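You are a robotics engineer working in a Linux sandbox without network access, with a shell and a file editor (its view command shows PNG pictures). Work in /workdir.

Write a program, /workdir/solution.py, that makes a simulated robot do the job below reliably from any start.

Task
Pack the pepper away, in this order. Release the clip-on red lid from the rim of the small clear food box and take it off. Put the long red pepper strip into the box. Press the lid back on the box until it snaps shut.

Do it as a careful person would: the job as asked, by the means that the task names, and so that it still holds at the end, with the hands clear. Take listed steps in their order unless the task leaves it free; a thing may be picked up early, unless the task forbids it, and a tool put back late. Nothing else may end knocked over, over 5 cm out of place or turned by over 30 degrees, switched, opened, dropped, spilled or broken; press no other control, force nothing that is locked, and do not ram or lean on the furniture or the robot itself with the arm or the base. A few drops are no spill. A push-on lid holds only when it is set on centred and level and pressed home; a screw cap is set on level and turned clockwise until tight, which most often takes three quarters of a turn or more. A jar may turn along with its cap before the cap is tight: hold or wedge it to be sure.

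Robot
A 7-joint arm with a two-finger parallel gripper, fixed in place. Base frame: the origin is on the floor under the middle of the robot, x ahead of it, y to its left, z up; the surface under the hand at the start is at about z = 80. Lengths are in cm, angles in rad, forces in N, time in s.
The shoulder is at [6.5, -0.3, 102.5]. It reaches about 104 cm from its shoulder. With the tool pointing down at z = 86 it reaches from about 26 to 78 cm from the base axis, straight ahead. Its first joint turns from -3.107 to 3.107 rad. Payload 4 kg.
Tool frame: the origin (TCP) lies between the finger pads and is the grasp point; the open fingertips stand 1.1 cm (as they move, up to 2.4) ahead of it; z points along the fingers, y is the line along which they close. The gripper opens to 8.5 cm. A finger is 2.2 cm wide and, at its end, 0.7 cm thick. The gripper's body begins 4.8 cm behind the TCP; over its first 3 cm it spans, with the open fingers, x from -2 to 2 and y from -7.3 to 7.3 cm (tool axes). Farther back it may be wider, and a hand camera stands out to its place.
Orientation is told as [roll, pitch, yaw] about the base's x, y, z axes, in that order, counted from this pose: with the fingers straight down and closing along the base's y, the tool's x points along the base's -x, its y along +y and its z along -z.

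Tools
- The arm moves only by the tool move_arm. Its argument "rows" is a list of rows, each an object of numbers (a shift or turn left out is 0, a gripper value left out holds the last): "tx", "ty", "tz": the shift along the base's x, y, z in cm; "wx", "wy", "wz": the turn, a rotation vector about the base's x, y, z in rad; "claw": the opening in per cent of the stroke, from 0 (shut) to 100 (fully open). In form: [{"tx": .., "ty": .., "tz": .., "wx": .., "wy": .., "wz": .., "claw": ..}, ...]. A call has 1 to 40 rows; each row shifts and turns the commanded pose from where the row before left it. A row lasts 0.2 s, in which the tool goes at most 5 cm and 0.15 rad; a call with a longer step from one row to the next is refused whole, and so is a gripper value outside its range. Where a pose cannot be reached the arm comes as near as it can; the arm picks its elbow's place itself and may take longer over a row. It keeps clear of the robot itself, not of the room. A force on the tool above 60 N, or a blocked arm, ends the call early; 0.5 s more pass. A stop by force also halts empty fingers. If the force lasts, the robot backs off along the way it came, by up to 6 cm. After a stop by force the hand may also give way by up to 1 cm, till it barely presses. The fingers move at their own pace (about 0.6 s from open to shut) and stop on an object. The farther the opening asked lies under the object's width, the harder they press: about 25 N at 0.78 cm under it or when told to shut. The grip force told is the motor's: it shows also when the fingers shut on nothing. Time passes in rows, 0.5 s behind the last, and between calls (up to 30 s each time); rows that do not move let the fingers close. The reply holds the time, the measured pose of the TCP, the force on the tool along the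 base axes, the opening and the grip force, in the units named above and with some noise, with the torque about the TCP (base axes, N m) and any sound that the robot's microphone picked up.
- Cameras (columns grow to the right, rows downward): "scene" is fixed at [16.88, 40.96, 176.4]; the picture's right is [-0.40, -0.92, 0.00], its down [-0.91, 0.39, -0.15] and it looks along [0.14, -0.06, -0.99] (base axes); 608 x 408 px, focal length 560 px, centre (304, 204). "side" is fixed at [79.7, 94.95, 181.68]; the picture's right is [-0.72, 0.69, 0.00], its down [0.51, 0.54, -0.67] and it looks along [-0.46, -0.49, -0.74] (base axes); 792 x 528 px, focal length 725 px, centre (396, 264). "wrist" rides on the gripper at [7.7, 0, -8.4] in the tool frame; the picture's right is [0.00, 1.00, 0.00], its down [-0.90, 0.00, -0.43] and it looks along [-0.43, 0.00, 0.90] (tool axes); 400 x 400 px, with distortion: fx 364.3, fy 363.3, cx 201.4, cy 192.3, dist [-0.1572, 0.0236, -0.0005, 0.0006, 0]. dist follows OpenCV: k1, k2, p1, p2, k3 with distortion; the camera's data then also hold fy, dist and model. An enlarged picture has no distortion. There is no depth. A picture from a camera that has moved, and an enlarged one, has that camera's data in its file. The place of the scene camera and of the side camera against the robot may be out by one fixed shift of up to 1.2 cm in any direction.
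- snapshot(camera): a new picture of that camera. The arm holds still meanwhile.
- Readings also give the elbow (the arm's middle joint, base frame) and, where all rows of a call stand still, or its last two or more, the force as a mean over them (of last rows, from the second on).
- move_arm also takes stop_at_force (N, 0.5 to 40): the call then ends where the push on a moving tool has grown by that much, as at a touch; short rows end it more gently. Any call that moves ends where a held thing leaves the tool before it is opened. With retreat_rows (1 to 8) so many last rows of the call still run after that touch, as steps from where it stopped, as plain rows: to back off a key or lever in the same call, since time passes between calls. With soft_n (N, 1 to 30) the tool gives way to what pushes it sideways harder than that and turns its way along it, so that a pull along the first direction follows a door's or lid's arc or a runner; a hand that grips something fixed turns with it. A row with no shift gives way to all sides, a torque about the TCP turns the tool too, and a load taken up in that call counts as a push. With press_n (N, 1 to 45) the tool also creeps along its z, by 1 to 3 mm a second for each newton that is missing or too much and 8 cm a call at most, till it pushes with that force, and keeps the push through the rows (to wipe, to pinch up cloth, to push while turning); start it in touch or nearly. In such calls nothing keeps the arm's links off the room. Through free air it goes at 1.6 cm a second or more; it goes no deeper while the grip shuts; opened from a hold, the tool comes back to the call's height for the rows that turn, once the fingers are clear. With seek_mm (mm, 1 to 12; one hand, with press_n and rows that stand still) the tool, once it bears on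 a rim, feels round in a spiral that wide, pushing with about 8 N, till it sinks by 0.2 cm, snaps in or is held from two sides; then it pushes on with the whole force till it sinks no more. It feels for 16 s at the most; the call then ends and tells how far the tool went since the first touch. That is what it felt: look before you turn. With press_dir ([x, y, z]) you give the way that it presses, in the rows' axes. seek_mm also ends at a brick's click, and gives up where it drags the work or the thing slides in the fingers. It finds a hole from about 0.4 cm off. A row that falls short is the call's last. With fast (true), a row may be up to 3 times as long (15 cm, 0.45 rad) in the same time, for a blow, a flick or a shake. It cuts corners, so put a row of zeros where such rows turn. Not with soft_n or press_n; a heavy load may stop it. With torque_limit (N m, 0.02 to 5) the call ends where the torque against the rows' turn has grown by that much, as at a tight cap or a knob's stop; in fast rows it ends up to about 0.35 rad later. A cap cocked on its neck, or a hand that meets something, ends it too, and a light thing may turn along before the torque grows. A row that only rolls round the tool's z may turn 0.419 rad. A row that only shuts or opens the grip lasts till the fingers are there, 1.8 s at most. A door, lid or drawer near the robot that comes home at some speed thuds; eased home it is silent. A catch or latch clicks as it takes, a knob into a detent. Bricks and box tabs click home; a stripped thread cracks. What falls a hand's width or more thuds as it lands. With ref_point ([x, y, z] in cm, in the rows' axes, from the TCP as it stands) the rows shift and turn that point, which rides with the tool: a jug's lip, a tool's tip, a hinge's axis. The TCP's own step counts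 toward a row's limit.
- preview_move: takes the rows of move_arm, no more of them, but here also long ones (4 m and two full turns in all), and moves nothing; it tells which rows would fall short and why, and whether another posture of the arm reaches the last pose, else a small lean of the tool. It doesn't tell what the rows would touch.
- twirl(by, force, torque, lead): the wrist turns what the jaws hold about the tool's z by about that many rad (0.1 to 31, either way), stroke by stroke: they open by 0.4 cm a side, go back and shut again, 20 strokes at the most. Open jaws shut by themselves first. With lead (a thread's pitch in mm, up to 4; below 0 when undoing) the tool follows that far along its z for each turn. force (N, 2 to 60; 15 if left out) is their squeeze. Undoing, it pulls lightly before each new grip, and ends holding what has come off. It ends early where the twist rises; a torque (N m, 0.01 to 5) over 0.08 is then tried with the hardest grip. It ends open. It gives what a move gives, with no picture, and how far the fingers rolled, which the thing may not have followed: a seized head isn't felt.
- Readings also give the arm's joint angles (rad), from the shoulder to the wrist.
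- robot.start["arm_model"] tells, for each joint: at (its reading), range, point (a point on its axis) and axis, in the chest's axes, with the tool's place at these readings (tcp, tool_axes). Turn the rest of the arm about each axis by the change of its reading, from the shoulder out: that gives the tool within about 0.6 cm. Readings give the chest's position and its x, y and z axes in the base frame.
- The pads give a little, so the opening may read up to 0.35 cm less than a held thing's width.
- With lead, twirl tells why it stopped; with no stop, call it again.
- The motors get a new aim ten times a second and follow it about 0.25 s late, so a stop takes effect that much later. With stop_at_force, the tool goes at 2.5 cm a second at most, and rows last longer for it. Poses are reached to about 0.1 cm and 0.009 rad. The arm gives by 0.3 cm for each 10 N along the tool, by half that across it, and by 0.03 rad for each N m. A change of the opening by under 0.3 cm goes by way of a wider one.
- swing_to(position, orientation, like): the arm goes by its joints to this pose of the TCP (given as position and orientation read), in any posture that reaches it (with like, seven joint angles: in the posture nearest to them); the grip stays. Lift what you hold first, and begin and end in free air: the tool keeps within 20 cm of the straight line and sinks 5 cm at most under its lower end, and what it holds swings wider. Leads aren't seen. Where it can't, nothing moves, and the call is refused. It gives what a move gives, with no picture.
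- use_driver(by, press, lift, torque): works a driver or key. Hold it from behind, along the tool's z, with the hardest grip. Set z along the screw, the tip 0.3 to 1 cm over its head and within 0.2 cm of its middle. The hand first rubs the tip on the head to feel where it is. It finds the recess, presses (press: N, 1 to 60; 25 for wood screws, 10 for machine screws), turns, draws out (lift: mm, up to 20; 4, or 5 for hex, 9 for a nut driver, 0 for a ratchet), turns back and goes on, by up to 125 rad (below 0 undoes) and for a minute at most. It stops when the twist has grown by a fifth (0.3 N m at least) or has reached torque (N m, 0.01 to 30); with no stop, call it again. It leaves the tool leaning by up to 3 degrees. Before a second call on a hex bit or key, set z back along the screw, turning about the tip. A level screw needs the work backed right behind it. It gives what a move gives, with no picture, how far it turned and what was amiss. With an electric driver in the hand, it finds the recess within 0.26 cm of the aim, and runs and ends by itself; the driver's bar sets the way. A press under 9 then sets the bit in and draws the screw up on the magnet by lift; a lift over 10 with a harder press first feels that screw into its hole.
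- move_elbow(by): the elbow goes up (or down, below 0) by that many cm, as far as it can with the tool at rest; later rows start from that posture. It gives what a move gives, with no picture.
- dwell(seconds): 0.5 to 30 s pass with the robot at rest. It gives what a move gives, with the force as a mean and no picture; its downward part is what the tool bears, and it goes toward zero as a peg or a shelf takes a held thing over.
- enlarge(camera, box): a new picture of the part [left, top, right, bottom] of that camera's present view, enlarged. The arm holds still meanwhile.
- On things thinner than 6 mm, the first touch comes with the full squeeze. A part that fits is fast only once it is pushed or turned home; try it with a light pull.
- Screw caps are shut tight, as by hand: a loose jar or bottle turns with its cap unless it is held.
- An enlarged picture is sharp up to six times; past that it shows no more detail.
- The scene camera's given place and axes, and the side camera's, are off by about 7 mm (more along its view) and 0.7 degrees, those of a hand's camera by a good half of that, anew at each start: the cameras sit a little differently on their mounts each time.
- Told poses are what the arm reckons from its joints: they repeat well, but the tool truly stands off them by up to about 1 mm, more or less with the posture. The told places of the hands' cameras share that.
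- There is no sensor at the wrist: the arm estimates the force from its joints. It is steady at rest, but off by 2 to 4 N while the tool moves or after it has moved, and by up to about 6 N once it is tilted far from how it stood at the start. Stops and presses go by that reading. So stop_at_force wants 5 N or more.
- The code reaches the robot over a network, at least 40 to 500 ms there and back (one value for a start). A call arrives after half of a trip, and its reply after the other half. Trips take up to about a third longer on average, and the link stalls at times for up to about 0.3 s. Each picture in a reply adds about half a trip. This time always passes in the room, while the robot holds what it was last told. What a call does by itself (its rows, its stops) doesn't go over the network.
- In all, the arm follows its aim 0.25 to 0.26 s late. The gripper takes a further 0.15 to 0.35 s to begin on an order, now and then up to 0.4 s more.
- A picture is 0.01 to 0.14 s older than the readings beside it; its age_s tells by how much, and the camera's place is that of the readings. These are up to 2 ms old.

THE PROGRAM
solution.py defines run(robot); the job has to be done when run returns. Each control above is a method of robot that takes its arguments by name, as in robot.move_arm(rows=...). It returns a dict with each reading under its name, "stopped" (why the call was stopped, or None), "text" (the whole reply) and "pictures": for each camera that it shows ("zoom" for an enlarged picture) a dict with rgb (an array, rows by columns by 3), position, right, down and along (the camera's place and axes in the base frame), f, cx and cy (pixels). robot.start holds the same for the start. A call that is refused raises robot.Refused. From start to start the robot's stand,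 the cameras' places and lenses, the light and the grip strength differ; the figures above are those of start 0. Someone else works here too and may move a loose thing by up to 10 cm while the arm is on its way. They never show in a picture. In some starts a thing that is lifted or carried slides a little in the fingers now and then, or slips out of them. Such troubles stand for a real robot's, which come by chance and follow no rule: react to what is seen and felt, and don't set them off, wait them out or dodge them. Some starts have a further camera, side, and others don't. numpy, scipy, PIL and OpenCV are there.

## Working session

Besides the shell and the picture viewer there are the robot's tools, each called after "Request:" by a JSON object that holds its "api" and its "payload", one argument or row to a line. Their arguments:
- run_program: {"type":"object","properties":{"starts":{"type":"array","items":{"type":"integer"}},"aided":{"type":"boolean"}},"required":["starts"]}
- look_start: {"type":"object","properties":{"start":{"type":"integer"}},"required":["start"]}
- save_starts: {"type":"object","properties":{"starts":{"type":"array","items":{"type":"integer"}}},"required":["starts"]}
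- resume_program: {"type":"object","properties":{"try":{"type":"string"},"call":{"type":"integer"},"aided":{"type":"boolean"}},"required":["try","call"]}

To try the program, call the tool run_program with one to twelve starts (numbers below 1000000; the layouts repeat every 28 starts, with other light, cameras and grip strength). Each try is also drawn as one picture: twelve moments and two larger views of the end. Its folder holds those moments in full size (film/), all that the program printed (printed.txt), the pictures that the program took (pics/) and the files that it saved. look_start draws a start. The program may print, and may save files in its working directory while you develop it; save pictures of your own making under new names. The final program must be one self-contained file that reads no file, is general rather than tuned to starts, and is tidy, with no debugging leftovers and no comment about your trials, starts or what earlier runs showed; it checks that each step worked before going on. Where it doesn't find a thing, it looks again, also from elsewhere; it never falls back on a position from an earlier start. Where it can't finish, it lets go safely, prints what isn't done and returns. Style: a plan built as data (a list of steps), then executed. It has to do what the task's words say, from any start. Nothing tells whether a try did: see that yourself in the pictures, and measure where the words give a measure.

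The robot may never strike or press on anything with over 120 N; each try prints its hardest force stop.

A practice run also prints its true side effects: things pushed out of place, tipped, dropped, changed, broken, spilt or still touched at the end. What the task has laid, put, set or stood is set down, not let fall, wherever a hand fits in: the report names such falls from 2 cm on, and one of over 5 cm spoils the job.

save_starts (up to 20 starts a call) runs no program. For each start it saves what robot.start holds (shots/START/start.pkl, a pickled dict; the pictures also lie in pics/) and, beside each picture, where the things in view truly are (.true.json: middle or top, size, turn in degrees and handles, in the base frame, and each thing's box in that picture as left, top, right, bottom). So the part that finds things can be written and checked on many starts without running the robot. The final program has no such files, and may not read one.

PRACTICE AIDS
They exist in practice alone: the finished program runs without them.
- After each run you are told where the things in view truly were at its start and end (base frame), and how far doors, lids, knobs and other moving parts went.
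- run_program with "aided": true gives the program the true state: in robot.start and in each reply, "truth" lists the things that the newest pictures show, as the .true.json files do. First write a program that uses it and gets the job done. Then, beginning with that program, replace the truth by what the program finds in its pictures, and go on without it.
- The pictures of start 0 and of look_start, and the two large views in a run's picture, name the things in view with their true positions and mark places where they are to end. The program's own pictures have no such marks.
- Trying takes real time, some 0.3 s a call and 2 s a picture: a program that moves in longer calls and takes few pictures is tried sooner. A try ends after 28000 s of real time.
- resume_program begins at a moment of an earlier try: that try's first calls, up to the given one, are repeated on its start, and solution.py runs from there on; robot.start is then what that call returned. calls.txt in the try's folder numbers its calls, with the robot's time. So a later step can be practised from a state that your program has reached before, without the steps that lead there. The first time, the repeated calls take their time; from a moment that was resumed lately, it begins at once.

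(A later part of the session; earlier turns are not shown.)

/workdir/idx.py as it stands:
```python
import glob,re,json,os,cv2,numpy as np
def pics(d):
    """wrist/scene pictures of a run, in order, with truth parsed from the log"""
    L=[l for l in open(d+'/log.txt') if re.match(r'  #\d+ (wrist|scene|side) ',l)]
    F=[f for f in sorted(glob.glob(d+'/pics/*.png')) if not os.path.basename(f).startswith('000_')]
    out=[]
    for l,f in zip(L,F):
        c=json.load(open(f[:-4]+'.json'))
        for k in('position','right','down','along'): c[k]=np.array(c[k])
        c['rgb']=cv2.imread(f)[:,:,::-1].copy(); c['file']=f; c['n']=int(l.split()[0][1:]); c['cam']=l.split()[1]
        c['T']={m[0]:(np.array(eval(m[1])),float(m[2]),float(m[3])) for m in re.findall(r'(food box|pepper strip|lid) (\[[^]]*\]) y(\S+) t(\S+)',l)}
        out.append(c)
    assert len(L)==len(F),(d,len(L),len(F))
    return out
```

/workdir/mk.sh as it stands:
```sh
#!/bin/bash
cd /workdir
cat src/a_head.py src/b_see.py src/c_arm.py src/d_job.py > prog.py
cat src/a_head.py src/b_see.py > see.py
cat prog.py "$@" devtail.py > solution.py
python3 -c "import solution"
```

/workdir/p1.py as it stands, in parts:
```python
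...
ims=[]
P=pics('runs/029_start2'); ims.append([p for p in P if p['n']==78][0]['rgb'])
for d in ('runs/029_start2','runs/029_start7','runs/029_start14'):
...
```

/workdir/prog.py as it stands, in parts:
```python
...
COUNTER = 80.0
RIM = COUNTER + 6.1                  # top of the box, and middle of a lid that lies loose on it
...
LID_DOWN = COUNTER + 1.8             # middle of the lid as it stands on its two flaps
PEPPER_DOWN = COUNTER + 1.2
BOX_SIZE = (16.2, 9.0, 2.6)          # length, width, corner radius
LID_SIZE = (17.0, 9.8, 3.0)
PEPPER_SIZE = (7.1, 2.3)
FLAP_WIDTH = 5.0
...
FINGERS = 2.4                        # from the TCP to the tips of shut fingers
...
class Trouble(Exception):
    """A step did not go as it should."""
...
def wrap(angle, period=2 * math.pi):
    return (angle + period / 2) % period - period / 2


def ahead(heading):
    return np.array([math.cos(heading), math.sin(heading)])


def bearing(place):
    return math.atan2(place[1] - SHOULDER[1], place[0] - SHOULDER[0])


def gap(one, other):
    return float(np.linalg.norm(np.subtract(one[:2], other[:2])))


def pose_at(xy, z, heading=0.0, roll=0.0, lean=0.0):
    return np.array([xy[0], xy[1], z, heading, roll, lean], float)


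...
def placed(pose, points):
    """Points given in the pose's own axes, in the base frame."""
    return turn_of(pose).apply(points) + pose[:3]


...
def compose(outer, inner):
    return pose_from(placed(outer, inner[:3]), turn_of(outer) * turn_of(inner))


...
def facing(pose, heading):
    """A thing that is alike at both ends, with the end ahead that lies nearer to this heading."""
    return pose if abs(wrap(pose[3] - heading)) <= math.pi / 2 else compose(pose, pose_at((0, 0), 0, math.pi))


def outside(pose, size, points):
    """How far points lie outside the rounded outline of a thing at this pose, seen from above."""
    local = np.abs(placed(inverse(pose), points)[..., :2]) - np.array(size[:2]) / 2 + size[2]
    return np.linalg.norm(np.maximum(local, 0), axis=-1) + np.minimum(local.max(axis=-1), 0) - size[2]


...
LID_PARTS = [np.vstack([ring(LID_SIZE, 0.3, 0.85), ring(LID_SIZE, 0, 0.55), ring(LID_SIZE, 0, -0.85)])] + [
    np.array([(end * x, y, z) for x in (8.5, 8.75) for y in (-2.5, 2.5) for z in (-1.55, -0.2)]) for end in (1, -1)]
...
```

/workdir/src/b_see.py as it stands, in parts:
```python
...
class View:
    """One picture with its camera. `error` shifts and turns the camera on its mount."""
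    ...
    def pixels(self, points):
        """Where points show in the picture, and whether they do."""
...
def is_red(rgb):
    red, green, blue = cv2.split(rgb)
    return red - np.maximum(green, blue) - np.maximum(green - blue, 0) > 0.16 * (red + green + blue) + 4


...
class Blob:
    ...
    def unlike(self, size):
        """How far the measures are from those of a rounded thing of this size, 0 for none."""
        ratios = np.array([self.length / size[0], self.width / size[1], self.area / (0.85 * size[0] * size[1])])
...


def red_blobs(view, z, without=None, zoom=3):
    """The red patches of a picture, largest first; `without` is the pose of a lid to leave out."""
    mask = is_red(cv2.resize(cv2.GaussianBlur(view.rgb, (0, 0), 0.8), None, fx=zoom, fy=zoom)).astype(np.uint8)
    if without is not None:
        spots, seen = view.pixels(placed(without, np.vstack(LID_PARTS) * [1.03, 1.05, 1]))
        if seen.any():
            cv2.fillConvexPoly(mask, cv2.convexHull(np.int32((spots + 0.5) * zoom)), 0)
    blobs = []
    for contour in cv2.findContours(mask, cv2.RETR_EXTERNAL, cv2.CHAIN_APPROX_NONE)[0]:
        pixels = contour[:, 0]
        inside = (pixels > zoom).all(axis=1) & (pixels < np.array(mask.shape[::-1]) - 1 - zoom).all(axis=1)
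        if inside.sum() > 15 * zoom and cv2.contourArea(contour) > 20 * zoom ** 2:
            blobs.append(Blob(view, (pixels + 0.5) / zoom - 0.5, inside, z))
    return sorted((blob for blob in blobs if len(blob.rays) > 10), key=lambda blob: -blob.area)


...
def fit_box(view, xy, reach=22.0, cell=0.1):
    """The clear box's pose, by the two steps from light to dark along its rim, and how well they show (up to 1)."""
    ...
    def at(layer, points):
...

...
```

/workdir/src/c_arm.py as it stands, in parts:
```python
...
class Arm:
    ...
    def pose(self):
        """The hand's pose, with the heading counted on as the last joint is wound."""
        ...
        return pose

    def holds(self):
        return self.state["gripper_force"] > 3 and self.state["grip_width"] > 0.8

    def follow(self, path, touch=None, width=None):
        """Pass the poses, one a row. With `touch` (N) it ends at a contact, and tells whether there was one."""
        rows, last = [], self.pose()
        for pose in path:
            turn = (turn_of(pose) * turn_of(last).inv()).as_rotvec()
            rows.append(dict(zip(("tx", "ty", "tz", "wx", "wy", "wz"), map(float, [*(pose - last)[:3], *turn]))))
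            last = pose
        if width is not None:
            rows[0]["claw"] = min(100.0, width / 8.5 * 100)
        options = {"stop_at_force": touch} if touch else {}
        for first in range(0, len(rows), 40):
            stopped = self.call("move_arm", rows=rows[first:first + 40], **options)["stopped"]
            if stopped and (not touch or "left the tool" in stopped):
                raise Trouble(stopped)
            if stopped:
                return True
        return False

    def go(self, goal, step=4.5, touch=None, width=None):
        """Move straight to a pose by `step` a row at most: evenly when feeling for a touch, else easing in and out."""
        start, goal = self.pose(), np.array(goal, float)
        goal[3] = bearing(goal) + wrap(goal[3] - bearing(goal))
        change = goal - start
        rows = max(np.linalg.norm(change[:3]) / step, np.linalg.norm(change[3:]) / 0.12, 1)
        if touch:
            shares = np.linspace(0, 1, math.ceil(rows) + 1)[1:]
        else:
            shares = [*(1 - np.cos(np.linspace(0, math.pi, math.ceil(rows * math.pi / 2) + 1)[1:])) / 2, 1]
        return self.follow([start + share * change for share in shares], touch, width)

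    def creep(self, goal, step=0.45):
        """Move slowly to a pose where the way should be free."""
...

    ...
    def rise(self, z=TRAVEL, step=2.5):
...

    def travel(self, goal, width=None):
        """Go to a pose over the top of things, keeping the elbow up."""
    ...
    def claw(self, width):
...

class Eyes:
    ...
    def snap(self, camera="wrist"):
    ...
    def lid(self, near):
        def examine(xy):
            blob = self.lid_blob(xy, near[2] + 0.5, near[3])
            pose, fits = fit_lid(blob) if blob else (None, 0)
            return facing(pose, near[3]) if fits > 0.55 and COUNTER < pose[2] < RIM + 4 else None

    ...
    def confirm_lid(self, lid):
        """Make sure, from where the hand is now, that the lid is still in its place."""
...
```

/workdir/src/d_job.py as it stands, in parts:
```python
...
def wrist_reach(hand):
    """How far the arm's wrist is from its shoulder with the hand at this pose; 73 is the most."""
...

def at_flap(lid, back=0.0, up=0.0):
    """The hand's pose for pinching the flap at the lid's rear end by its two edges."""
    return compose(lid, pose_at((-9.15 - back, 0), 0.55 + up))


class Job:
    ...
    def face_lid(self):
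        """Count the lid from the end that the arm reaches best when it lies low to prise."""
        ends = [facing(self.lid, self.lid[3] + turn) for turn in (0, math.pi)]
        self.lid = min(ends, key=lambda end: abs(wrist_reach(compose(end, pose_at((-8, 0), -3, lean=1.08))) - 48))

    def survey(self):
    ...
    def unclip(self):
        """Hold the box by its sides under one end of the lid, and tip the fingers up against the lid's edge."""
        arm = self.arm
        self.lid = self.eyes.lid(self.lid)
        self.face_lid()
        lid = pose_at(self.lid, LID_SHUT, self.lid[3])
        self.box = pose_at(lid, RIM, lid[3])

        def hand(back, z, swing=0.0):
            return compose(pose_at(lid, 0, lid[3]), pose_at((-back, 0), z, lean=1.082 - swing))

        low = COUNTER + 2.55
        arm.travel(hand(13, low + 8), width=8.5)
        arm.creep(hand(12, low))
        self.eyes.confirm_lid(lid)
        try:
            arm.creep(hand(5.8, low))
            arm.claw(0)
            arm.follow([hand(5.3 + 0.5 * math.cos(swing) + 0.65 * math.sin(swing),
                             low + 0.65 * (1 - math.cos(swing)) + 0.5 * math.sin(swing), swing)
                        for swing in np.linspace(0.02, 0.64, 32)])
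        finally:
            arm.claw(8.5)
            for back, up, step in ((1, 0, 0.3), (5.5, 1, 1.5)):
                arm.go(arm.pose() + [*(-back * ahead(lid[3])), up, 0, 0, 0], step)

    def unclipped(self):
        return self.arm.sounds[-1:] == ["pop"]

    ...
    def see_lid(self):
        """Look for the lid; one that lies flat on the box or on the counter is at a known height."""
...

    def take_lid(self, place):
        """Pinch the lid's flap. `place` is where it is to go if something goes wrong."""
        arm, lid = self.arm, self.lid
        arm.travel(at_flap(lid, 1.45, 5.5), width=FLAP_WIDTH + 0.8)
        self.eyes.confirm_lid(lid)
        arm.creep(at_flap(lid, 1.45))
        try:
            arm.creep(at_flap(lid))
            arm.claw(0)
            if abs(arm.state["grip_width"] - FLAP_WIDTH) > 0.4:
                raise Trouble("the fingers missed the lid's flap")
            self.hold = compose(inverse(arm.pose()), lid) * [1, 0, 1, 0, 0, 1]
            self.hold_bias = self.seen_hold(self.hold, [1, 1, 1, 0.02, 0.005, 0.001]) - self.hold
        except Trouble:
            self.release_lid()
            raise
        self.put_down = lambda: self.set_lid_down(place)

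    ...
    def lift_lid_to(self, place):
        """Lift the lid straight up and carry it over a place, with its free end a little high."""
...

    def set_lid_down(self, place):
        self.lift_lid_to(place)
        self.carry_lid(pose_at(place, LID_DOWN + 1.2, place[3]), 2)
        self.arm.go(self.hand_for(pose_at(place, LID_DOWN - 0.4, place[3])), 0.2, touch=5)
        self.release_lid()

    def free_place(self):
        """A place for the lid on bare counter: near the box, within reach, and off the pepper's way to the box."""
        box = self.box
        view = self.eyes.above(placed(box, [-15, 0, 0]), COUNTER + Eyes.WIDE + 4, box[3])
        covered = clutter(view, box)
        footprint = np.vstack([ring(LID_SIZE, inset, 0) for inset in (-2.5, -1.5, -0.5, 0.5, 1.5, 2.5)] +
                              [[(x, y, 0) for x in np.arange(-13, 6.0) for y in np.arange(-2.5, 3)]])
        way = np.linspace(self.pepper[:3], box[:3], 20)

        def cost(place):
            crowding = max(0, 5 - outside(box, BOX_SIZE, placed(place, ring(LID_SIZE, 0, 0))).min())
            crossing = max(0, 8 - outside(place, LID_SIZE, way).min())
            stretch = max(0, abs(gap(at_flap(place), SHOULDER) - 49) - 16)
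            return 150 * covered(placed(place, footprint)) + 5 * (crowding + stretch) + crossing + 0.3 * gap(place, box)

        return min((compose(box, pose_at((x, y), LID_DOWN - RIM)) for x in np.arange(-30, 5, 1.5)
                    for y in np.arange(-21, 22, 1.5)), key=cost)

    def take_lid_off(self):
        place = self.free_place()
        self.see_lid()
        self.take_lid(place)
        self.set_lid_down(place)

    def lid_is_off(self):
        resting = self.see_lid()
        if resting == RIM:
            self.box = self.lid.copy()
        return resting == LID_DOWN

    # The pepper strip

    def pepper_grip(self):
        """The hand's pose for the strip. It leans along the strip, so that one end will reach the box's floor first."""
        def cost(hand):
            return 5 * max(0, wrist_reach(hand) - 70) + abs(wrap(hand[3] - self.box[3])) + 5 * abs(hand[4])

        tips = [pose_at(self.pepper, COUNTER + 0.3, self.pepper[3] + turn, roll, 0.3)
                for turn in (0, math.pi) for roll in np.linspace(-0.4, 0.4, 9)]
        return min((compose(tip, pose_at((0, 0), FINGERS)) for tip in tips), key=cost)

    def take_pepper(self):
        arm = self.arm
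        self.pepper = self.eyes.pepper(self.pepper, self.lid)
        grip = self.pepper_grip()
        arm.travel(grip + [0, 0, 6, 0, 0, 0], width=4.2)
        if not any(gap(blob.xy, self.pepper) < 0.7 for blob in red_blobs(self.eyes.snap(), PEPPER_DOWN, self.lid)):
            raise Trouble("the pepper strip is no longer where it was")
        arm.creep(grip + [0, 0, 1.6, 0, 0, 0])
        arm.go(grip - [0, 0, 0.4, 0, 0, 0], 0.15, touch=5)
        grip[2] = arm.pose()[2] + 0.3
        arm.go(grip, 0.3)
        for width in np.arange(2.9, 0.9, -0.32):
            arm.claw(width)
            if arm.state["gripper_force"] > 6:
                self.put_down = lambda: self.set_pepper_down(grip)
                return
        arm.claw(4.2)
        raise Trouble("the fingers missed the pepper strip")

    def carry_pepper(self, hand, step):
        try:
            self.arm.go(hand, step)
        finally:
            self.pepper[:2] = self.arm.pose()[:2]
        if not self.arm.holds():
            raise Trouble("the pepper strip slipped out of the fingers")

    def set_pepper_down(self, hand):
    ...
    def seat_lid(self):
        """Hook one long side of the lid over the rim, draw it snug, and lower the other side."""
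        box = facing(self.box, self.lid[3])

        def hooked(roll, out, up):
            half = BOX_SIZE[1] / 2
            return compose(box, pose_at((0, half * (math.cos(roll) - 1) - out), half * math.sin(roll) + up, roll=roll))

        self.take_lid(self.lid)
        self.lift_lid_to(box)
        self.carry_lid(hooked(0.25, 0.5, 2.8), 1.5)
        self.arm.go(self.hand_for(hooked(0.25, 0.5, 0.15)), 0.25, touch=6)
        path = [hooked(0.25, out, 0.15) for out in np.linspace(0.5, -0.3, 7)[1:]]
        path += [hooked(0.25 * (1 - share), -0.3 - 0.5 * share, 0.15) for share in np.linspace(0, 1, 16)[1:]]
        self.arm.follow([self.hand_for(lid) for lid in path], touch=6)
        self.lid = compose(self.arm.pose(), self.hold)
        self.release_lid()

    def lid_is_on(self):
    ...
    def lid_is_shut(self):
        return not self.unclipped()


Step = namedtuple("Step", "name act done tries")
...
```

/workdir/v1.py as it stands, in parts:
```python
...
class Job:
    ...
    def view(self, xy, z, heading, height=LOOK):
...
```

View /workdir/v/a.png

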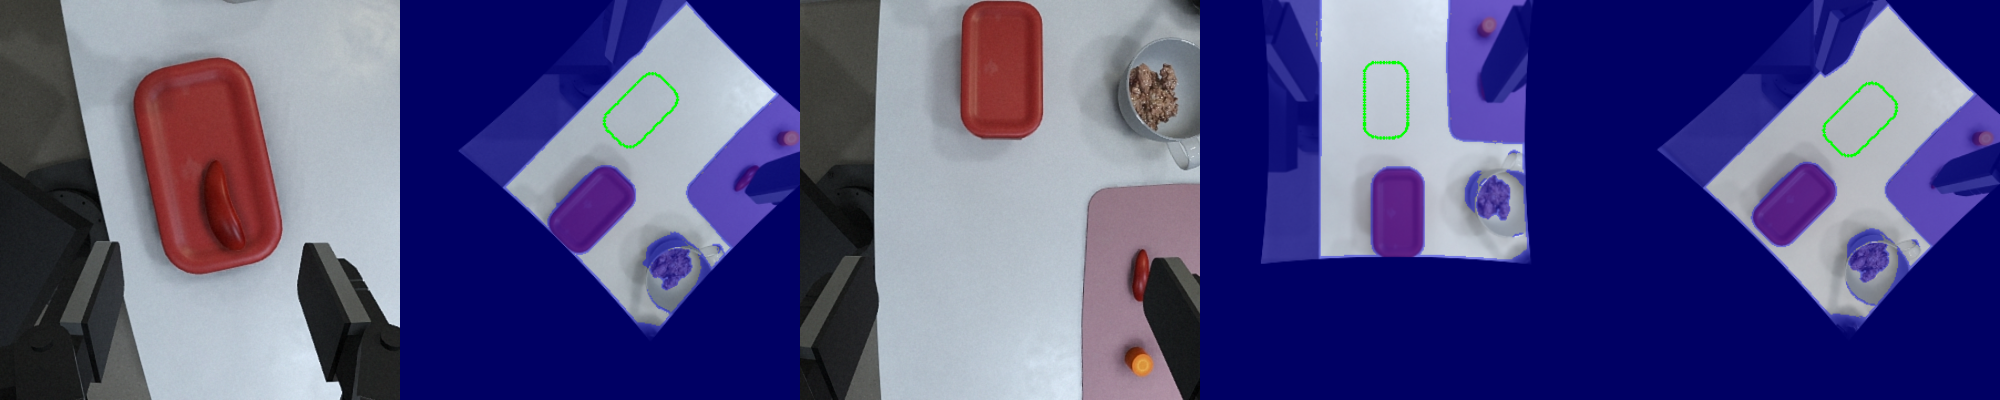

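```bash
cd /workdir; python3 - <<'E'
import cv2,numpy as np
from idx import pics
p=[p for p in pics('runs/029_start2') if p['n']==78][0]
r=cv2.GaussianBlur(p['rgb'].astype(np.float32),(0,0),1)
print([ (np.round(r[y,x]).tolist(), round((r[y,x,1]+r[y,x,2])/r[y,x,0],2)) for x,y in ((200,120),(150,90),(190,220),(262,220),(215,185),(222,210),(232,240),(228,205))])
s=open('src/b_see.py').read()
old=s[s.index('def red_blobs'):s.index('    blobs = []\n')]
new='''def red_blobs(view, z, lid=None, zoom=3):
    """The red patches of a picture, largest first. On a `lid` (its pose) only a deeper red than its own counts."""
    rgb = cv2.resize(cv2.GaussianBlur(view.rgb, (0, 0), 0.8), None, fx=zoom, fy=zoom)
    mask = is_red(rgb).astype(np.uint8)
    if lid is not None:
        spots, _ = view.pixels(placed(lid, np.vstack(LID_PARTS) * [1.03, 1.05, 1]))
        on_lid = cv2.fillConvexPoly(np.zeros_like(mask), cv2.convexHull(np.int32((spots + 0.5) * zoom)), 1) & mask > 0
        if on_lid.any():
            paleness = rgb[on_lid][:, 1:].sum(axis=1) / rgb[on_lid][:, 0]
            mask[on_lid] = paleness < 0.72 * np.median(paleness)
            mask = cv2.morphologyEx(mask, cv2.MORPH_CLOSE, np.ones((3 * zoom, 3 * zoom), np.uint8))
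'''
s=s.replace(old,new)
open('src/b_see.py','w').write(s)

s=open('src/c_arm.py').read()
s=s.replace('''self.state["gripper_force"] > 3 and''','''self.state["gripper_force"] > 1.5 and''')
s=s.replace('''if fits > 0.55 and''','''if fits > 0.68 and''')
s=s.replace('''    def follow(self, path, touch=None, width=None):''','''    def follow(self, path, touch=None, width=None, **options):''')
s=s.replace('''        options = {"stop_at_force": touch} if touch else {}
''','''        if touch:
            options["stop_at_force"] = touch
''')
open('src/c_arm.py','w').write(s)

s=open('src/d_job.py').read()
s=s.replace('''def at_flap(''','''def leeway(hand, width, thing, size, top):
    """How far the fingers and their knuckles, this wide apart, keep from a thing that is as high as `top`."""
    profile = [(0, -2.2), (0.7, -2.2), (0.9, 0), (2, 1.2), (3.15, 2.3), (3.15, 3.5)]
    points = placed(hand, [(x, side * (width / 2 + y), z) for y, z in profile for side in (1, -1) for x in (-1.1, 1.1)])
    return np.maximum(outside(thing, size, points), points[:, 2] - top).min()


def by_tips(xy, z, heading, lean):
    """The hand's pose that brings its fingertips to this place."""
    return compose(pose_at(xy, z, heading, lean=lean), pose_at((0, 0), FINGERS))


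def both_ends(pose):
    return [pose, facing(pose, pose[3] + math.pi)]


def at_flap(''')
s=s.replace('''        ends = [facing(self.lid, self.lid[3] + turn) for turn in (0, math.pi)]
        self.lid = min(ends, key=lambda end: abs(wrist_reach(compose(end, pose_at((-8, 0), -3, lean=1.08))) - 48))
''','''        self.lid = min(both_ends(self.lid),
                       key=lambda end: abs(wrist_reach(compose(end, pose_at((-8, 0), -3, lean=1.08))) - 48))
''')
s=s.replace('''0, 0, 0], step)

    def unclipped''','''0, 0, 0], step)
        arm.rise()

    def unclipped''')
old=s[s.index('    def take_lid(self'):s.index('        self.eyes.confirm_lid(lid)\n        arm.creep(at_flap(lid, 1.45))')]
new='''    def take_lid(self, place):
        """Pinch the flap that is easier to get at. `place` is where the lid is to go if something goes wrong."""
        def cost(end):
            hand = at_flap(end, 1.45)
            squeeze = max(0, 0.6 - leeway(hand, FLAP_WIDTH + 0.8, self.box, BOX_SIZE, RIM))
            return 5 * squeeze + max(0, wrist_reach(hand) - 68) + abs(wrap(end[3] - self.box[3]))

        arm = self.arm
        lid = self.lid = min(both_ends(self.lid), key=cost)
        arm.travel(at_flap(lid, 1.45, 5.5), width=FLAP_WIDTH + 0.8)
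'''
s=s.replace(old,new)
s=s.replace('''    def set_lid_down(self, place):
        self.lift_lid_to(place)
''','''    def set_lid_down(self, place):
        place = facing(place, self.arm.pose()[3])
        self.lift_lid_to(place)
''')
s=s.replace("for inset in (-2.5, -1.5, -0.5, 0.5, 1.5, 2.5)]","for inset in np.arange(-4, 3)]")
old=s[s.index('    def take_lid_off'):s.index('    def carry_pepper')]
new='''    def take_lid_off(self):
        place = self.free_place()
        self.see_lid()
        self.take_lid(place)
        self.set_lid_down(place)

    def lid_is_off(self):
        resting = self.see_lid()
        if resting != LID_DOWN:
            box, shows = fit_box(self.eyes.snap(), self.lid) if resting is None else (None, 0)
            self.box = facing(box if shows > 0.25 else pose_at(self.lid, RIM, self.lid[3]), self.box[3])
        return resting == LID_DOWN

    # The pepper strip

    def feel_down(self, hand):
        """Lower the hand from over a pose until it touches, a little under that pose at the latest."""
        self.arm.creep(hand + [0, 0, 1.5, 0, 0, 0])
        self.arm.go(hand - [0, 0, 0.7, 0, 0, 0], 0.15, touch=5)

    def drag_pepper(self, heading, floor):
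        """Lay the shut fingertips on the strip and draw it back against this heading."""
        arm, hand = self.arm, by_tips(self.pepper, floor + 1.7, heading, 0.35)
        arm.travel(hand + [0, 0, 6, 0, 0, 0], width=0)
        self.feel_down(hand)
        arm.follow([arm.pose() - [*(way * ahead(heading)), 0, 0, 0, 0] for way in np.linspace(0, 6, 16)], press_n=6)
        self.pepper[:2] -= 6 * ahead(heading)
        arm.rise()

    def pepper_grip(self):
        """A pose to grip the strip in, after drawing it to where there is room for that.

        The hand leans along the strip, so that, held upright, it puts one end on the box's floor.
        """
        for _ in range(4):
            pepper = self.pepper = self.eyes.pepper(self.pepper, self.lid)
            on_lid = outside(self.lid, LID_SIZE, pepper[:3]) < 0
            floor = LID_DOWN + 0.5 if on_lid else COUNTER
            grips = [by_tips(pepper, floor + 0.3, end[3], 0.3) for end in both_ends(pepper)]
            grip = min(grips, key=lambda hand: 5 * max(0, wrist_reach(hand) - 70) + abs(wrap(hand[3] - self.box[3])))
            things = [(self.box, BOX_SIZE, RIM)] + [(self.lid, LID_SIZE, LID_DOWN + 0.9)] * (not on_lid)
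            close = [(thing, size) for thing, size, top in things if leeway(grip, 4.2, thing, size, top) < 0.2]
            if close:
                ways = np.linspace(-math.pi, math.pi, 36)
                spots = pepper[:3] - np.column_stack([3 * np.cos(ways), 3 * np.sin(ways), 0 * ways])
                self.drag_pepper(ways[np.argmax(np.min([outside(*thing[:2], spots) for thing in things], axis=0))], floor)
            elif wrist_reach(grip) > 71.5:
                self.drag_pepper(bearing(pepper), floor)
            else:
                return grip
        raise Trouble("there is no room to grip the pepper strip")

    def take_pepper(self):
        """Grip the strip just over what it lies on, closing step by step so as not to crush it."""
        arm, grip = self.arm, self.pepper_grip()
        arm.travel(grip + [0, 0, 6, 0, 0, 0], width=4.2)
        if not any(gap(blob.xy, self.pepper) < 0.8 for blob in red_blobs(self.eyes.snap(), PEPPER_DOWN, self.lid)):
            raise Trouble("the pepper strip is no longer where it was")
        self.feel_down(grip)
        grip[2] = arm.pose()[2] + 0.3
        arm.go(grip, 0.3)
        for width in np.arange(2.9, 0.9, -0.32):
            arm.claw(width)
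            if arm.state["gripper_force"] > 5 and arm.state["grip_width"] > width + 0.2:
                self.put_down = lambda: self.set_pepper_down(grip)
                return
        arm.claw(4.2)
        raise Trouble("the fingers missed the pepper strip")

'''
s=s.replace(old,new)
s=s.replace('''        box = facing(self.box, self.lid[3])

        def hooked''','''        def hooked''').replace('''        self.take_lid(self.lid)
        self.lift_lid_to(box)''','''        self.take_lid(self.lid)
        box = facing(self.box, self.lid[3])
        self.lift_lid_to(box)''')
s=s.replace('''        return not self.unclipped()

''','''        return not self.unclipped() and self.lid_is_on()

''')
open('src/d_job.py','w').write(s)
E
./mk.sh; python3 - <<'E'
from prog import *
from idx import pics
for p in pics('runs/029_start2'):
    if p['n'] in (51,78,81,85,86,87,89):
        v=View(p,np.array([-0.44, 0.07, 0.86, -0.0, 0.01, -0.0]) if p['cam']=='wrist' else np.zeros(6))
        print(p['n'],[(np.round(b.xy,1).tolist(),round(b.length,1),round(b.width,1),round(float(b.unlike(PEPPER_SIZE)),2)) for b in red_blobs(v,PEPPER_DOWN,np.array([24.48, 33.91, 81.8, 2.33,0,0]))])
E
```

```text
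[([138.0, 49.0, 46.0], np.float32(0.69)), ([129.0, 57.0, 59.0], np.float32(0.89)), ([137.0, 46.0, 46.0], np.float32(0.68)), ([120.0, 34.0, 35.0], np.float32(0.57)), ([110.0, 23.0, 17.0], np.float32(0.36)), ([117.0, 25.0, 21.0], np.float32(0.4)), ([98.0, 20.0, 18.0], np.float32(0.39)), ([128.0, 38.0, 34.0], np.float32(0.56))]
51 []
78 [([27.3, 31.5], 7.7, 2.5, 0.19)]
81 []
85 [([54.9, 41.1], 2.7, 1.0, 4.26)]
86 [([27.6, 31.1], 7.2, 2.2, 0.61), ([21.9, 99.7], 3.7, 2.3, 1.43), ([20.4, 106.6], 2.7, 1.6, 3.18)]
87 [([80.8, 83.7], 24.4, 5.5, 3.84), ([27.4, 33.0], 6.9, 2.2, 0.37), ([56.3, 39.8], 3.5, 2.3, 1.73), ([27.7, 38.4], 16.1, 1.3, 2.71)]
89 [([24.9, 37.6], 3.3, 0.3, 5.73)]
```

Request:
{"api": "run_program", "payload": {
  "starts": [2,16,17,18,19,20,21,22,23,24,25,26],
  "aided": true
}}

```text
start 2: the program ran to its end; ended at 188 s after 107 calls; force stops 0; side effects: none; picture: runs/030_start2/film.png
truly, at the start (base frame, cm): food box middle [15.5, 53.7, 83.0], turned -45.0 degrees; pepper strip middle [47.4, 48.8, 81.2], turned -45.0 degrees; lid middle [15.5, 53.7, 85.9], turned -45.0 degrees; utensil drawer middle [28.1, 44.5, 70.2], slid to 0.0 (shut 0.0, open 33.0)
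truly, at the end (base frame, cm): food box middle [14.4, 53.5, 83.0], turned -46.0 degrees; pepper strip middle [14.6, 53.4, 81.2], turned -48.0 degrees; lid middle [14.4, 53.5, 85.9], turned -46.0 degrees; minced chicken middle [30.5, 66.2, 82.0]; mince cup middle [33.4, 66.6, 83.8], turned -27.0 degrees; chicken morsel middle [30.8, 70.7, 82.1]; utensil drawer middle [28.1, 44.5, 70.2], slid to 0.0 (shut 0.0, open 33.0); stove knob middle [23.5, 83.0, 84.0], turned to 0.0 degrees (shut 0.0, open 170.0); starch cup middle [42.5, 75.9, 83.8], turned -54.0 degrees; gas can lever middle [19.4, 88.3, 85.4], slid to 0.0 (shut 0.0, open 2.4); chopping board middle [55.1, 48.2, 80.2], turned -45.0 degrees; carrot piece middle [55.8, 40.4, 81.8], turned -45.0 degrees
truly, parts that move: utensil drawer slides from 0 (shut) to 330 (open) mm: 0 at the start, 0 to 0 on the way, 0 at the end; stove knob turns from 0 (shut) to 170 (open) degrees: 0 at the start, 0 to 0 on the way, 0 at the end; gas can lever slides from 0 (shut) to 24 (open) mm: 0 at the start, 0 to 0 on the way, 0 at the end; cutlery drawer slides from 0 (shut) to 330 (open) mm: 0 at the start, 0 to 0 on the way, 0 at the end; gas can cover turns from 0 (shut) to 108 (open) degrees: -0 at the start, -0 to -0 on the way, -0 at the end

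start 16: the program ran to its end; ended at 227 s after 107 calls; force stops 0; side effects: none; picture: runs/030_start16/film.png
truly, at the start (base frame, cm): food box middle [19.1, 50.2, 83.0], turned -45.0 degrees; pepper strip middle [50.9, 45.3, 81.2], turned -45.0 degrees
truly, at the end (base frame, cm): food box middle [18.3, 50.1, 83.0], turned -44.0 degrees; pepper strip middle [18.5, 50.0, 81.2], turned -44.0 degrees; lid middle [18.3, 50.1, 85.9], turned -44.0 degrees; minced chicken middle [34.1, 62.7, 82.0]; mince cup middle [36.9, 63.1, 83.8], turned -27.0 degrees; chicken morsel middle [34.3, 67.1, 82.1]; utensil drawer middle [31.6, 41.0, 70.2], slid to 0.0 (shut 0.0, open 33.0); stove knob middle [27.1, 79.4, 84.0], turned to 0.0 degrees (shut 0.0, open 170.0); starch cup middle [46.1, 72.4, 83.8], turned -54.0 degrees; gas can lever middle [22.9, 84.8, 85.4], slid to 0.0 (shut 0.0, open 2.4); chopping board middle [58.6, 44.7, 80.2], turned -45.0 degrees; carrot piece middle [59.4, 36.8, 81.8], turned -45.0 degrees
truly, parts that move: stove knob turns from 0 (shut) to 170 (open) degrees: 0 at the start, 0 to 0 on the way, 0 at the end; utensil drawer slides from 0 (shut) to 330 (open) mm: 0 at the start, 0 to 0 on the way, 0 at the end; gas can lever slides from 0 (shut) to 24 (open) mm: 0 at the start, 0 to 0 on the way, 0 at the end; gas can cover turns from 0 (shut) to 108 (open) degrees: -0 at the start, -0 to -0 on the way, -0 at the end; kitchen timer dial turns from 0 (shut) to 355 (open) degrees: 0 at the start, 0 to 0 on the way, 0 at the end

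start 17: the program ran to its end; ended at 217 s after 113 calls; force stops 0; side effects: none; picture: runs/030_start17/film.png
truly, at the start (base frame, cm): food box middle [22.6, 53.7, 83.0], turned -45.0 degrees; pepper strip middle [54.5, 48.9, 81.2], turned -45.0 degrees; lid middle [22.6, 53.7, 85.9], turned -45.0 degrees
truly, at the end (base frame, cm): food box middle [21.9, 53.5, 83.0], turned -45.0 degrees; pepper strip middle [21.9, 53.5, 81.2], turned -47.0 degrees; lid middle [21.9, 53.5, 85.9], turned -45.0 degrees; minced chicken middle [37.6, 66.2, 82.0]; mince cup middle [40.5, 66.6, 83.8], turned -27.0 degrees; chicken morsel middle [37.8, 70.7, 82.1]; utensil drawer middle [35.1, 44.5, 70.2], slid to 0.0 (shut 0.0, open 33.0); stove knob middle [30.6, 83.0, 84.0], turned to 0.0 degrees (shut 0.0, open 170.0); starch cup middle [49.6, 75.9, 83.8], turned -54.0 degrees; gas can lever middle [26.4, 88.3, 85.4], slid to 0.0 (shut 0.0, open 2.4); chopping board middle [62.1, 48.2, 80.2], turned -45.0 degrees; carrot piece middle [62.9, 40.4, 81.8], turned -45.0 degrees
truly, parts that move: stove knob turns from 0 (shut) to 170 (open) degrees: 0 at the start, 0 to 0 on the way, 0 at the end; gas can lever slides from 0 (shut) to 24 (open) mm: 0 at the start, 0 to 0 on the way, 0 at the end; utensil drawer slides from 0 (shut) to 330 (open) mm: 0 at the start, 0 to 0 on the way, 0 at the end; cutlery drawer slides from 0 (shut) to 330 (open) mm: 0 at the start, 0 to 0 on the way, 0 at the end; gas can cover turns from 0 (shut) to 108 (open) degrees: -0 at the start, -0 to -0 on the way, -0 at the end; kitchen timer dial turns from 0 (shut) to 355 (open) degrees: 0 at the start, 0 to 0 on the way, 0 at the end
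Trying to find the food box: stopped in row 25: the arm was blocked (arm near the robot's body); the commanded pose is now the measured one

start 18: the program ran to its end; ended at 194 s after 108 calls; force stops 0; side effects: none; picture: runs/030_start18/film.png
truly, at the start (base frame, cm): food box middle [15.5, 53.7, 83.0], turned -45.0 degrees; pepper strip middle [47.4, 48.8, 81.2], turned -45.0 degrees; lid middle [15.5, 53.7, 85.9], turned -45.0 degrees
truly, at the end (base frame, cm): food box middle [14.7, 53.4, 83.0], turned -46.0 degrees; pepper strip middle [14.9, 53.3, 81.2], turned -47.0 degrees; lid middle [14.7, 53.4, 85.9], turned -46.0 degrees; minced chicken middle [30.5, 66.2, 82.0]; mince cup middle [33.4, 66.6, 83.8], turned -27.0 degrees; chicken morsel middle [30.8, 70.7, 82.1]; utensil drawer middle [28.1, 44.5, 70.2], slid to 0.0 (shut 0.0, open 33.0); stove knob middle [23.5, 83.0, 84.0], turned to 0.0 degrees (shut 0.0, open 170.0); starch cup middle [42.5, 75.9, 83.8], turned -54.0 degrees; gas can lever middle [19.4, 88.3, 85.4], slid to 0.0 (shut 0.0, open 2.4); chopping board middle [55.1, 48.2, 80.2], turned -45.0 degrees; carrot piece middle [55.8, 40.4, 81.8], turned -45.0 degrees
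truly, parts that move: stove knob turns from 0 (shut) to 170 (open) degrees: 0 at the start, 0 to 0 on the way, 0 at the end; utensil drawer slides from 0 (shut) to 330 (open) mm: 0 at the start, 0 to 0 on the way, 0 at the end; gas can lever slides from 0 (shut) to 24 (open) mm: 0 at the start, 0 to 0 on the way, 0 at the end; cutlery drawer slides from 0 (shut) to 330 (open) mm: 0 at the start, 0 to 0 on the way, 0 at the end; gas can cover turns from 0 (shut) to 108 (open) degrees: -0 at the start, -0 to -0 on the way, -0 at the end; kitchen timer dial turns from 0 (shut) to 355 (open) degrees: 0 at the start, 0 to 0 on the way, 0 at the end; linen drawer slides from 0 (shut) to 330 (open) mm: 0 at the start, 0 to 0 on the way, 0 at the end

start 19: the program ran to its end; ended at 189 s after 107 calls; force stops 0; side effects: none; picture: runs/030_start19/film.png
truly, at the start (base frame, cm): food box middle [44.0, 27.0, 83.0], turned -90.0 degrees; pepper strip middle [63.1, 1.0, 81.2], turned -90.0 degrees; lid middle [44.0, 27.0, 85.9], turned -90.0 degrees; minced chicken middle [63.4, 25.2, 82.0]; mince cup middle [65.7, 23.4, 83.8], turned -72.0 degrees
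truly, at the end (base frame, cm): food box middle [43.4, 27.5, 83.0], turned -90.0 degrees; pepper strip middle [43.5, 27.4, 81.2], turned -92.0 degrees; lid middle [43.4, 27.5, 85.9], turned -90.0 degrees; minced chicken middle [63.4, 25.2, 82.0]; mince cup middle [65.7, 23.4, 83.8], turned -72.0 degrees; chicken morsel middle [66.7, 28.2, 82.1]; utensil drawer middle [46.3, 11.6, 70.2], slid to 0.0 (shut 0.0, open 33.0); stove knob middle [70.3, 42.0, 84.0], turned to 0.0 degrees (shut 0.0, open 170.0); starch cup middle [78.8, 23.6, 83.8], turned -99.0 degrees; gas can lever middle [71.2, 48.7, 85.4], slid to 0.0 (shut 0.0, open 2.4); chopping board middle [68.0, -4.9, 80.2], turned -90.0 degrees; carrot piece middle [63.0, -11.0, 81.8], turned -90.0 degrees
truly, parts that move: stove knob turns from 0 (shut) to 170 (open) degrees: 0 at the start, 0 to 0 on the way, 0 at the end; utensil drawer slides from 0 (shut) to 330 (open) mm: 0 at the start, 0 to 0 on the way, 0 at the end; gas can lever slides from 0 (shut) to 24 (open) mm: 0 at the start, 0 to 0 on the way, 0 at the end; cutlery drawer slides from 0 (shut) to 330 (open) mm: 0 at the start, 0 to 0 on the way, 0 at the end; gas can cover turns from 0 (shut) to 108 (open) degrees: -0 at the start, -0 to -0 on the way, -0 at the end

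start 20: the program ran to its end; ended at 214 s after 107 calls; force stops 0; side effects: none; picture: runs/030_start20/film.png
truly, at the start (base frame, cm): food box middle [15.5, 53.7, 83.0], turned -45.0 degrees; pepper strip middle [47.4, 48.8, 81.2], turned -45.0 degrees; lid middle [15.5, 53.7, 85.9], turned -45.0 degrees
truly, at the end (base frame, cm): food box middle [14.8, 53.7, 83.0], turned -45.0 degrees; pepper strip middle [15.0, 53.6, 81.2], turned -46.0 degrees; lid middle [14.8, 53.7, 85.9], turned -45.0 degrees; minced chicken middle [30.5, 66.2, 82.0]; mince cup middle [33.4, 66.6, 83.8], turned -27.0 degrees; chicken morsel middle [30.8, 70.7, 82.1]; utensil drawer middle [28.1, 44.5, 70.2], slid to 0.0 (shut 0.0, open 33.0); stove knob middle [23.5, 83.0, 84.0], turned to 0.0 degrees (shut 0.0, open 170.0); starch cup middle [42.5, 75.9, 83.8], turned -54.0 degrees; gas can lever middle [19.4, 88.3, 85.4], slid to 0.0 (shut 0.0, open 2.4); chopping board middle [55.1, 48.2, 80.2], turned -45.0 degrees; carrot piece middle [55.8, 40.4, 81.8], turned -45.0 degrees
truly, parts that move: stove knob turns from 0 (shut) to 170 (open) degrees: 0 at the start, 0 to 0 on the way, 0 at the end; utensil drawer slides from 0 (shut) to 330 (open) mm: 0 at the start, 0 to 0 on the way, 0 at the end; gas can lever slides from 0 (shut) to 24 (open) mm: 0 at the start, 0 to 0 on the way, 0 at the end; cutlery drawer slides from 0 (shut) to 330 (open) mm: 0 at the start, 0 to 0 on the way, 0 at the end; gas can cover turns from 0 (shut) to 108 (open) degrees: -0 at the start, -0 to -0 on the way, -0 at the end

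start 21: the program ran to its end; ended at 195 s after 108 calls; force stops 0; side effects: none; picture: runs/030_start21/film.png
truly, at the start (base frame, cm): food box middle [44.0, 27.0, 83.0], turned -90.0 degrees; pepper strip middle [63.1, 1.0, 81.2], turned -90.0 degrees; carrot piece middle [63.0, -11.0, 81.8], turned -90.0 degrees; lid middle [44.0, 27.0, 85.9], turned -90.0 degrees; chopping board middle [68.0, -4.9, 80.2], turned -90.0 degrees; kitchen timer dial middle [57.5, -32.5, 84.8], turned to 0.0 degrees (shut 0.0, open 355.0)
truly, at the end (base frame, cm): food box middle [43.4, 27.5, 83.0], turned -89.0 degrees; pepper strip middle [43.5, 27.4, 81.2], turned -90.0 degrees; lid middle [43.4, 27.5, 85.9], turned -89.0 degrees; minced chicken middle [63.4, 25.2, 82.0]; mince cup middle [65.7, 23.4, 83.8], turned -72.0 degrees; chicken morsel middle [66.7, 28.2, 82.1]; utensil drawer middle [46.3, 11.6, 70.2], slid to 0.0 (shut 0.0, open 33.0); stove knob middle [70.3, 42.0, 84.0], turned to 0.0 degrees (shut 0.0, open 170.0); starch cup middle [78.8, 23.6, 83.8], turned -99.0 degrees; gas can lever middle [71.2, 48.7, 85.4], slid to 0.0 (shut 0.0, open 2.4); chopping board middle [68.0, -4.9, 80.2], turned -90.0 degrees; carrot piece middle [63.0, -11.0, 81.8], turned -90.0 degrees
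truly, parts that move: kitchen timer dial turns from 0 (shut) to 355 (open) degrees: 0 at the start, 0 to 0 on the way, 0 at the end; stove knob turns from 0 (shut) to 170 (open) degrees: 0 at the start, 0 to 0 on the way, 0 at the end; utensil drawer slides from 0 (shut) to 330 (open) mm: 0 at the start, 0 to 0 on the way, 0 at the end; gas can lever slides from 0 (shut) to 24 (open) mm: 0 at the start, 0 to 0 on the way, 0 at the end; cutlery drawer slides from 0 (shut) to 330 (open) mm: 0 at the start, 0 to 0 on the way, 0 at the end; gas can cover turns from 0 (shut) to 108 (open) degrees: -0 at the start, -0 to -0 on the way, -0 at the end; linen drawer slides from 0 (shut) to 330 (open) mm: 0 at the start, 0 to 0 on the way, 0 at the end

start 22: the program ran to its end; ended at 195 s after 110 calls; force stops 0; side effects: none; picture: runs/030_start22/film.png
truly, at the start (base frame, cm): food box middle [15.5, 53.7, 83.0], turned -45.0 degrees; pepper strip middle [47.4, 48.8, 81.2], turned -45.0 degrees; lid middle [15.5, 53.7, 85.9], turned -45.0 degrees
truly, at the end (base frame, cm): food box middle [15.1, 53.7, 83.0], turned -43.0 degrees; pepper strip middle [15.0, 53.6, 81.2], turned -47.0 degrees; lid middle [15.1, 53.7, 85.9], turned -43.0 degrees; minced chicken middle [30.5, 66.2, 82.0]; mince cup middle [33.4, 66.6, 83.8], turned -27.0 degrees; chicken morsel middle [30.8, 70.7, 82.1]; utensil drawer middle [28.1, 44.5, 70.2], slid to 0.0 (shut 0.0, open 33.0); stove knob middle [23.5, 83.0, 84.0], turned to 0.0 degrees (shut 0.0, open 170.0); starch cup middle [42.5, 75.9, 83.8], turned -54.0 degrees; chopping board middle [55.1, 48.2, 80.2], turned -45.0 degrees; carrot piece middle [55.8, 40.4, 81.8], turned -45.0 degrees
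truly, parts that move: stove knob turns from 0 (shut) to 170 (open) degrees: 0 at the start, 0 to 0 on the way, 0 at the end; utensil drawer slides from 0 (shut) to 330 (open) mm: 0 at the start, 0 to 0 on the way, 0 at the end; gas can cover turns from 0 (shut) to 108 (open) degrees: -0 at the start, -0 to -0 on the way, -0 at the end; cutlery drawer slides from 0 (shut) to 330 (open) mm: 0 at the start, 0 to 0 on the way, 0 at the end; kitchen timer dial turns from 0 (shut) to 355 (open) degrees: 0 at the start, 0 to 0 on the way, 0 at the end; linen drawer slides from 0 (shut) to 330 (open) mm: 0 at the start, 0 to 0 on the way, 0 at the end

start 23: the program ran to its end; ended at 195 s after 113 calls; force stops 0; side effects: none; picture: runs/030_start23/film.png
truly, at the start (base frame, cm): food box middle [44.0, 27.0, 83.0], turned -90.0 degrees; pepper strip middle [63.1, 1.0, 81.2], turned -90.0 degrees; lid middle [44.0, 27.0, 85.9], turned -90.0 degrees; carrot piece middle [63.0, -11.0, 81.8], turned -90.0 degrees
truly, at the end (base frame, cm): food box middle [43.5, 27.5, 83.0], turned -90.0 degrees; pepper strip middle [43.6, 27.4, 81.2], turned -91.0 degrees; lid middle [43.5, 27.5, 85.9], turned -90.0 degrees; minced chicken middle [63.4, 25.2, 82.0]; mince cup middle [65.7, 23.4, 83.8], turned -72.0 degrees; chicken morsel middle [66.7, 28.2, 82.1]; utensil drawer middle [46.3, 11.6, 70.2], slid to 0.0 (shut 0.0, open 33.0); stove knob middle [70.3, 42.0, 84.0], turned to 0.0 degrees (shut 0.0, open 170.0); starch cup middle [78.8, 23.6, 83.8], turned -99.0 degrees; gas can lever middle [71.2, 48.7, 85.4], slid to 0.0 (shut 0.0, open 2.4); chopping board middle [68.0, -4.9, 80.2], turned -90.0 degrees; carrot piece middle [63.0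, -11.0, 81.8], turned -90.0 degrees
truly, parts that move: stove knob turns from 0 (shut) to 170 (open) degrees: 0 at the start, 0 to 0 on the way, 0 at the end; utensil drawer slides from 0 (shut) to 330 (open) mm: 0 at the start, 0 to 0 on the way, 0 at the end; gas can lever slides from 0 (shut) to 24 (open) mm: 0 at the start, 0 to 0 on the way, 0 at the end; gas can cover turns from 0 (shut) to 108 (open) degrees: -0 at the start, -0 to -0 on the way, -0 at the end; kitchen timer dial turns from 0 (shut) to 355 (open) degrees: 0 at the start, 0 to 0 on the way, 0 at the end; linen drawer slides from 0 (shut) to 330 (open) mm: 0 at the start, 0 to 0 on the way, 0 at the end

start 24: the program ran to its end; ended at 242 s after 108 calls; force stops 0; side effects: none; picture: runs/030_start24/film.png
truly, at the start (base frame, cm): food box middle [15.6, 53.7, 83.0], turned -45.0 degrees; pepper strip middle [47.4, 48.8, 81.2], turned -45.0 degrees; lid middle [15.6, 53.7, 85.9], turned -45.0 degrees
truly, at the end (base frame, cm): food box middle [14.8, 53.4, 83.0], turned -45.0 degrees; pepper strip middle [14.6, 53.3, 81.2], turned -49.0 degrees; lid middle [14.8, 53.4, 85.9], turned -45.0 degrees; minced chicken middle [30.6, 66.2, 82.0]; mince cup middle [33.4, 66.6, 83.8], turned -27.0 degrees; chicken morsel middle [30.8, 70.6, 82.1]; utensil drawer middle [28.1, 44.5, 70.2], slid to 0.0 (shut 0.0, open 33.0); stove knob middle [23.6, 83.0, 84.0], turned to 0.0 degrees (shut 0.0, open 170.0); starch cup middle [42.6, 75.9, 83.8], turned -54.0 degrees; gas can lever middle [19.4, 88.3, 85.4], slid to 0.0 (shut 0.0, open 2.4); chopping board middle [55.1, 48.2, 80.2], turned -45.0 degrees; carrot piece middle [55.8, 40.3, 81.8], turned -45.0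 degrees
truly, parts that move: stove knob turns from 0 (shut) to 170 (open) degrees: 0 at the start, 0 to 0 on the way, 0 at the end; utensil drawer slides from 0 (shut) to 330 (open) mm: 0 at the start, 0 to 0 on the way, 0 at the end; gas can lever slides from 0 (shut) to 24 (open) mm: 0 at the start, 0 to 0 on the way, 0 at the end; cutlery drawer slides from 0 (shut) to 330 (open) mm: 0 at the start, 0 to 0 on the way, 0 at the end; gas can cover turns from 0 (shut) to 108 (open) degrees: -0 at the start, -0 to -0 on the way, -0 at the end; kitchen timer dial turns from 0 (shut) to 355 (open) degrees: 0 at the start, 0 to 0 on the way, 0 at the end

start 25: the program ran to its end; ended at 277 s after 140 calls; force stops 0; side effects: none; picture: runs/030_start25/film.png
truly, at the start (base frame, cm): food box middle [44.0, 27.0, 83.0], turned -90.0 degrees; pepper strip middle [63.1, 1.0, 81.2], turned -90.0 degrees; lid middle [44.0, 27.0, 85.9], turned -90.0 degrees
truly, at the end (base frame, cm): food box middle [43.3, 27.5, 83.0], turned -90.0 degrees; pepper strip middle [43.2, 27.3, 81.2], turned -88.0 degrees; lid middle [43.3, 27.5, 85.9], turned -90.0 degrees; minced chicken middle [63.4, 25.2, 82.0]; mince cup middle [65.7, 23.4, 83.8], turned -72.0 degrees; chicken morsel middle [66.7, 28.2, 82.1]; utensil drawer middle [46.3, 11.6, 70.2], slid to 0.0 (shut 0.0, open 33.0); stove knob middle [70.3, 42.0, 84.0], turned to 0.0 degrees (shut 0.0, open 170.0); starch cup middle [78.8, 23.6, 83.8], turned -99.0 degrees; gas can lever middle [71.2, 48.7, 85.4], slid to 0.0 (shut 0.0, open 2.4); chopping board middle [68.0, -4.9, 80.2], turned -90.0 degrees; carrot piece middle [63.0, -11.0, 81.8], turned -90.0 degrees
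truly, parts that move: stove knob turns from 0 (shut) to 170 (open) degrees: 0 at the start, 0 to 0 on the way, 0 at the end; utensil drawer slides from 0 (shut) to 330 (open) mm: 0 at the start, 0 to 0 on the way, 0 at the end; gas can lever slides from 0 (shut) to 24 (open) mm: 0 at the start, 0 to 0 on the way, 0 at the end; gas can cover turns from 0 (shut) to 108 (open) degrees: -0 at the start, -0 to -0 on the way, -0 at the end; kitchen timer dial turns from 0 (shut) to 355 (open) degrees: 0 at the start, 0 to 0 on the way, 0 at the end; linen drawer slides from 0 (shut) to 330 (open) mm: 0 at the start, 0 to 0 on the way, 0 at the end
Trying to set the lid on the box: stopped in row 6: the held thing left the tool; the commanded pose is now the measured one
Trying to set the lid on the box: the lid slipped out of the fingers
Letting go: stopped in row 3: the held thing left the tool; the commanded pose is now the measured one

start 26: the program ran to its end; ended at 243 s after 111 calls; force stops 0; side effects: none; picture: runs/030_start26/film.png
truly, at the start (base frame, cm): food box middle [15.5, 53.7, 83.0], turned -45.0 degrees; pepper strip middle [47.4, 48.8, 81.2], turned -45.0 degrees; lid middle [15.5, 53.7, 85.9], turned -45.0 degrees
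truly, at the end (base frame, cm): food box middle [15.0, 53.8, 83.0], turned -45.0 degrees; pepper strip middle [15.1, 53.7, 81.2], turned -45.0 degrees; lid middle [15.0, 53.8, 85.9], turned -45.0 degrees; minced chicken middle [30.5, 66.2, 82.0]; mince cup middle [33.4, 66.6, 83.8], turned -27.0 degrees; utensil drawer middle [28.1, 44.5, 70.2], slid to 0.0 (shut 0.0, open 33.0); stove knob middle [23.5, 83.0, 84.0], turned to 0.0 degrees (shut 0.0, open 170.0); starch cup middle [42.5, 75.9, 83.8], turned -54.0 degrees; gas can lever middle [19.4, 88.3, 85.4], slid to 0.0 (shut 0.0, open 2.4); chopping board middle [55.1, 48.2, 80.2], turned -45.0 degrees; carrot piece middle [55.8, 40.4, 81.8], turned -45.0 degrees
truly, parts that move: stove knob turns from 0 (shut) to 170 (open) degrees: 0 at the start, 0 to 0 on the way, 0 at the end; utensil drawer slides from 0 (shut) to 330 (open) mm: 0 at the start, 0 to 0 on the way, 0 at the end; gas can lever slides from 0 (shut) to 24 (open) mm: 0 at the start, 0 to 0 on the way, 0 at the end; cutlery drawer slides from 0 (shut) to 330 (open) mm: 0 at the start, 0 to 0 on the way, 0 at the end; gas can cover turns from 0 (shut) to 108 (open) degrees: -0 at the start, -0 to -0 on the way, -0 at the end; kitchen timer dial turns from 0 (shut) to 355 (open) degrees: 0 at the start, 0 to 0 on the way, 0 at the end
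```

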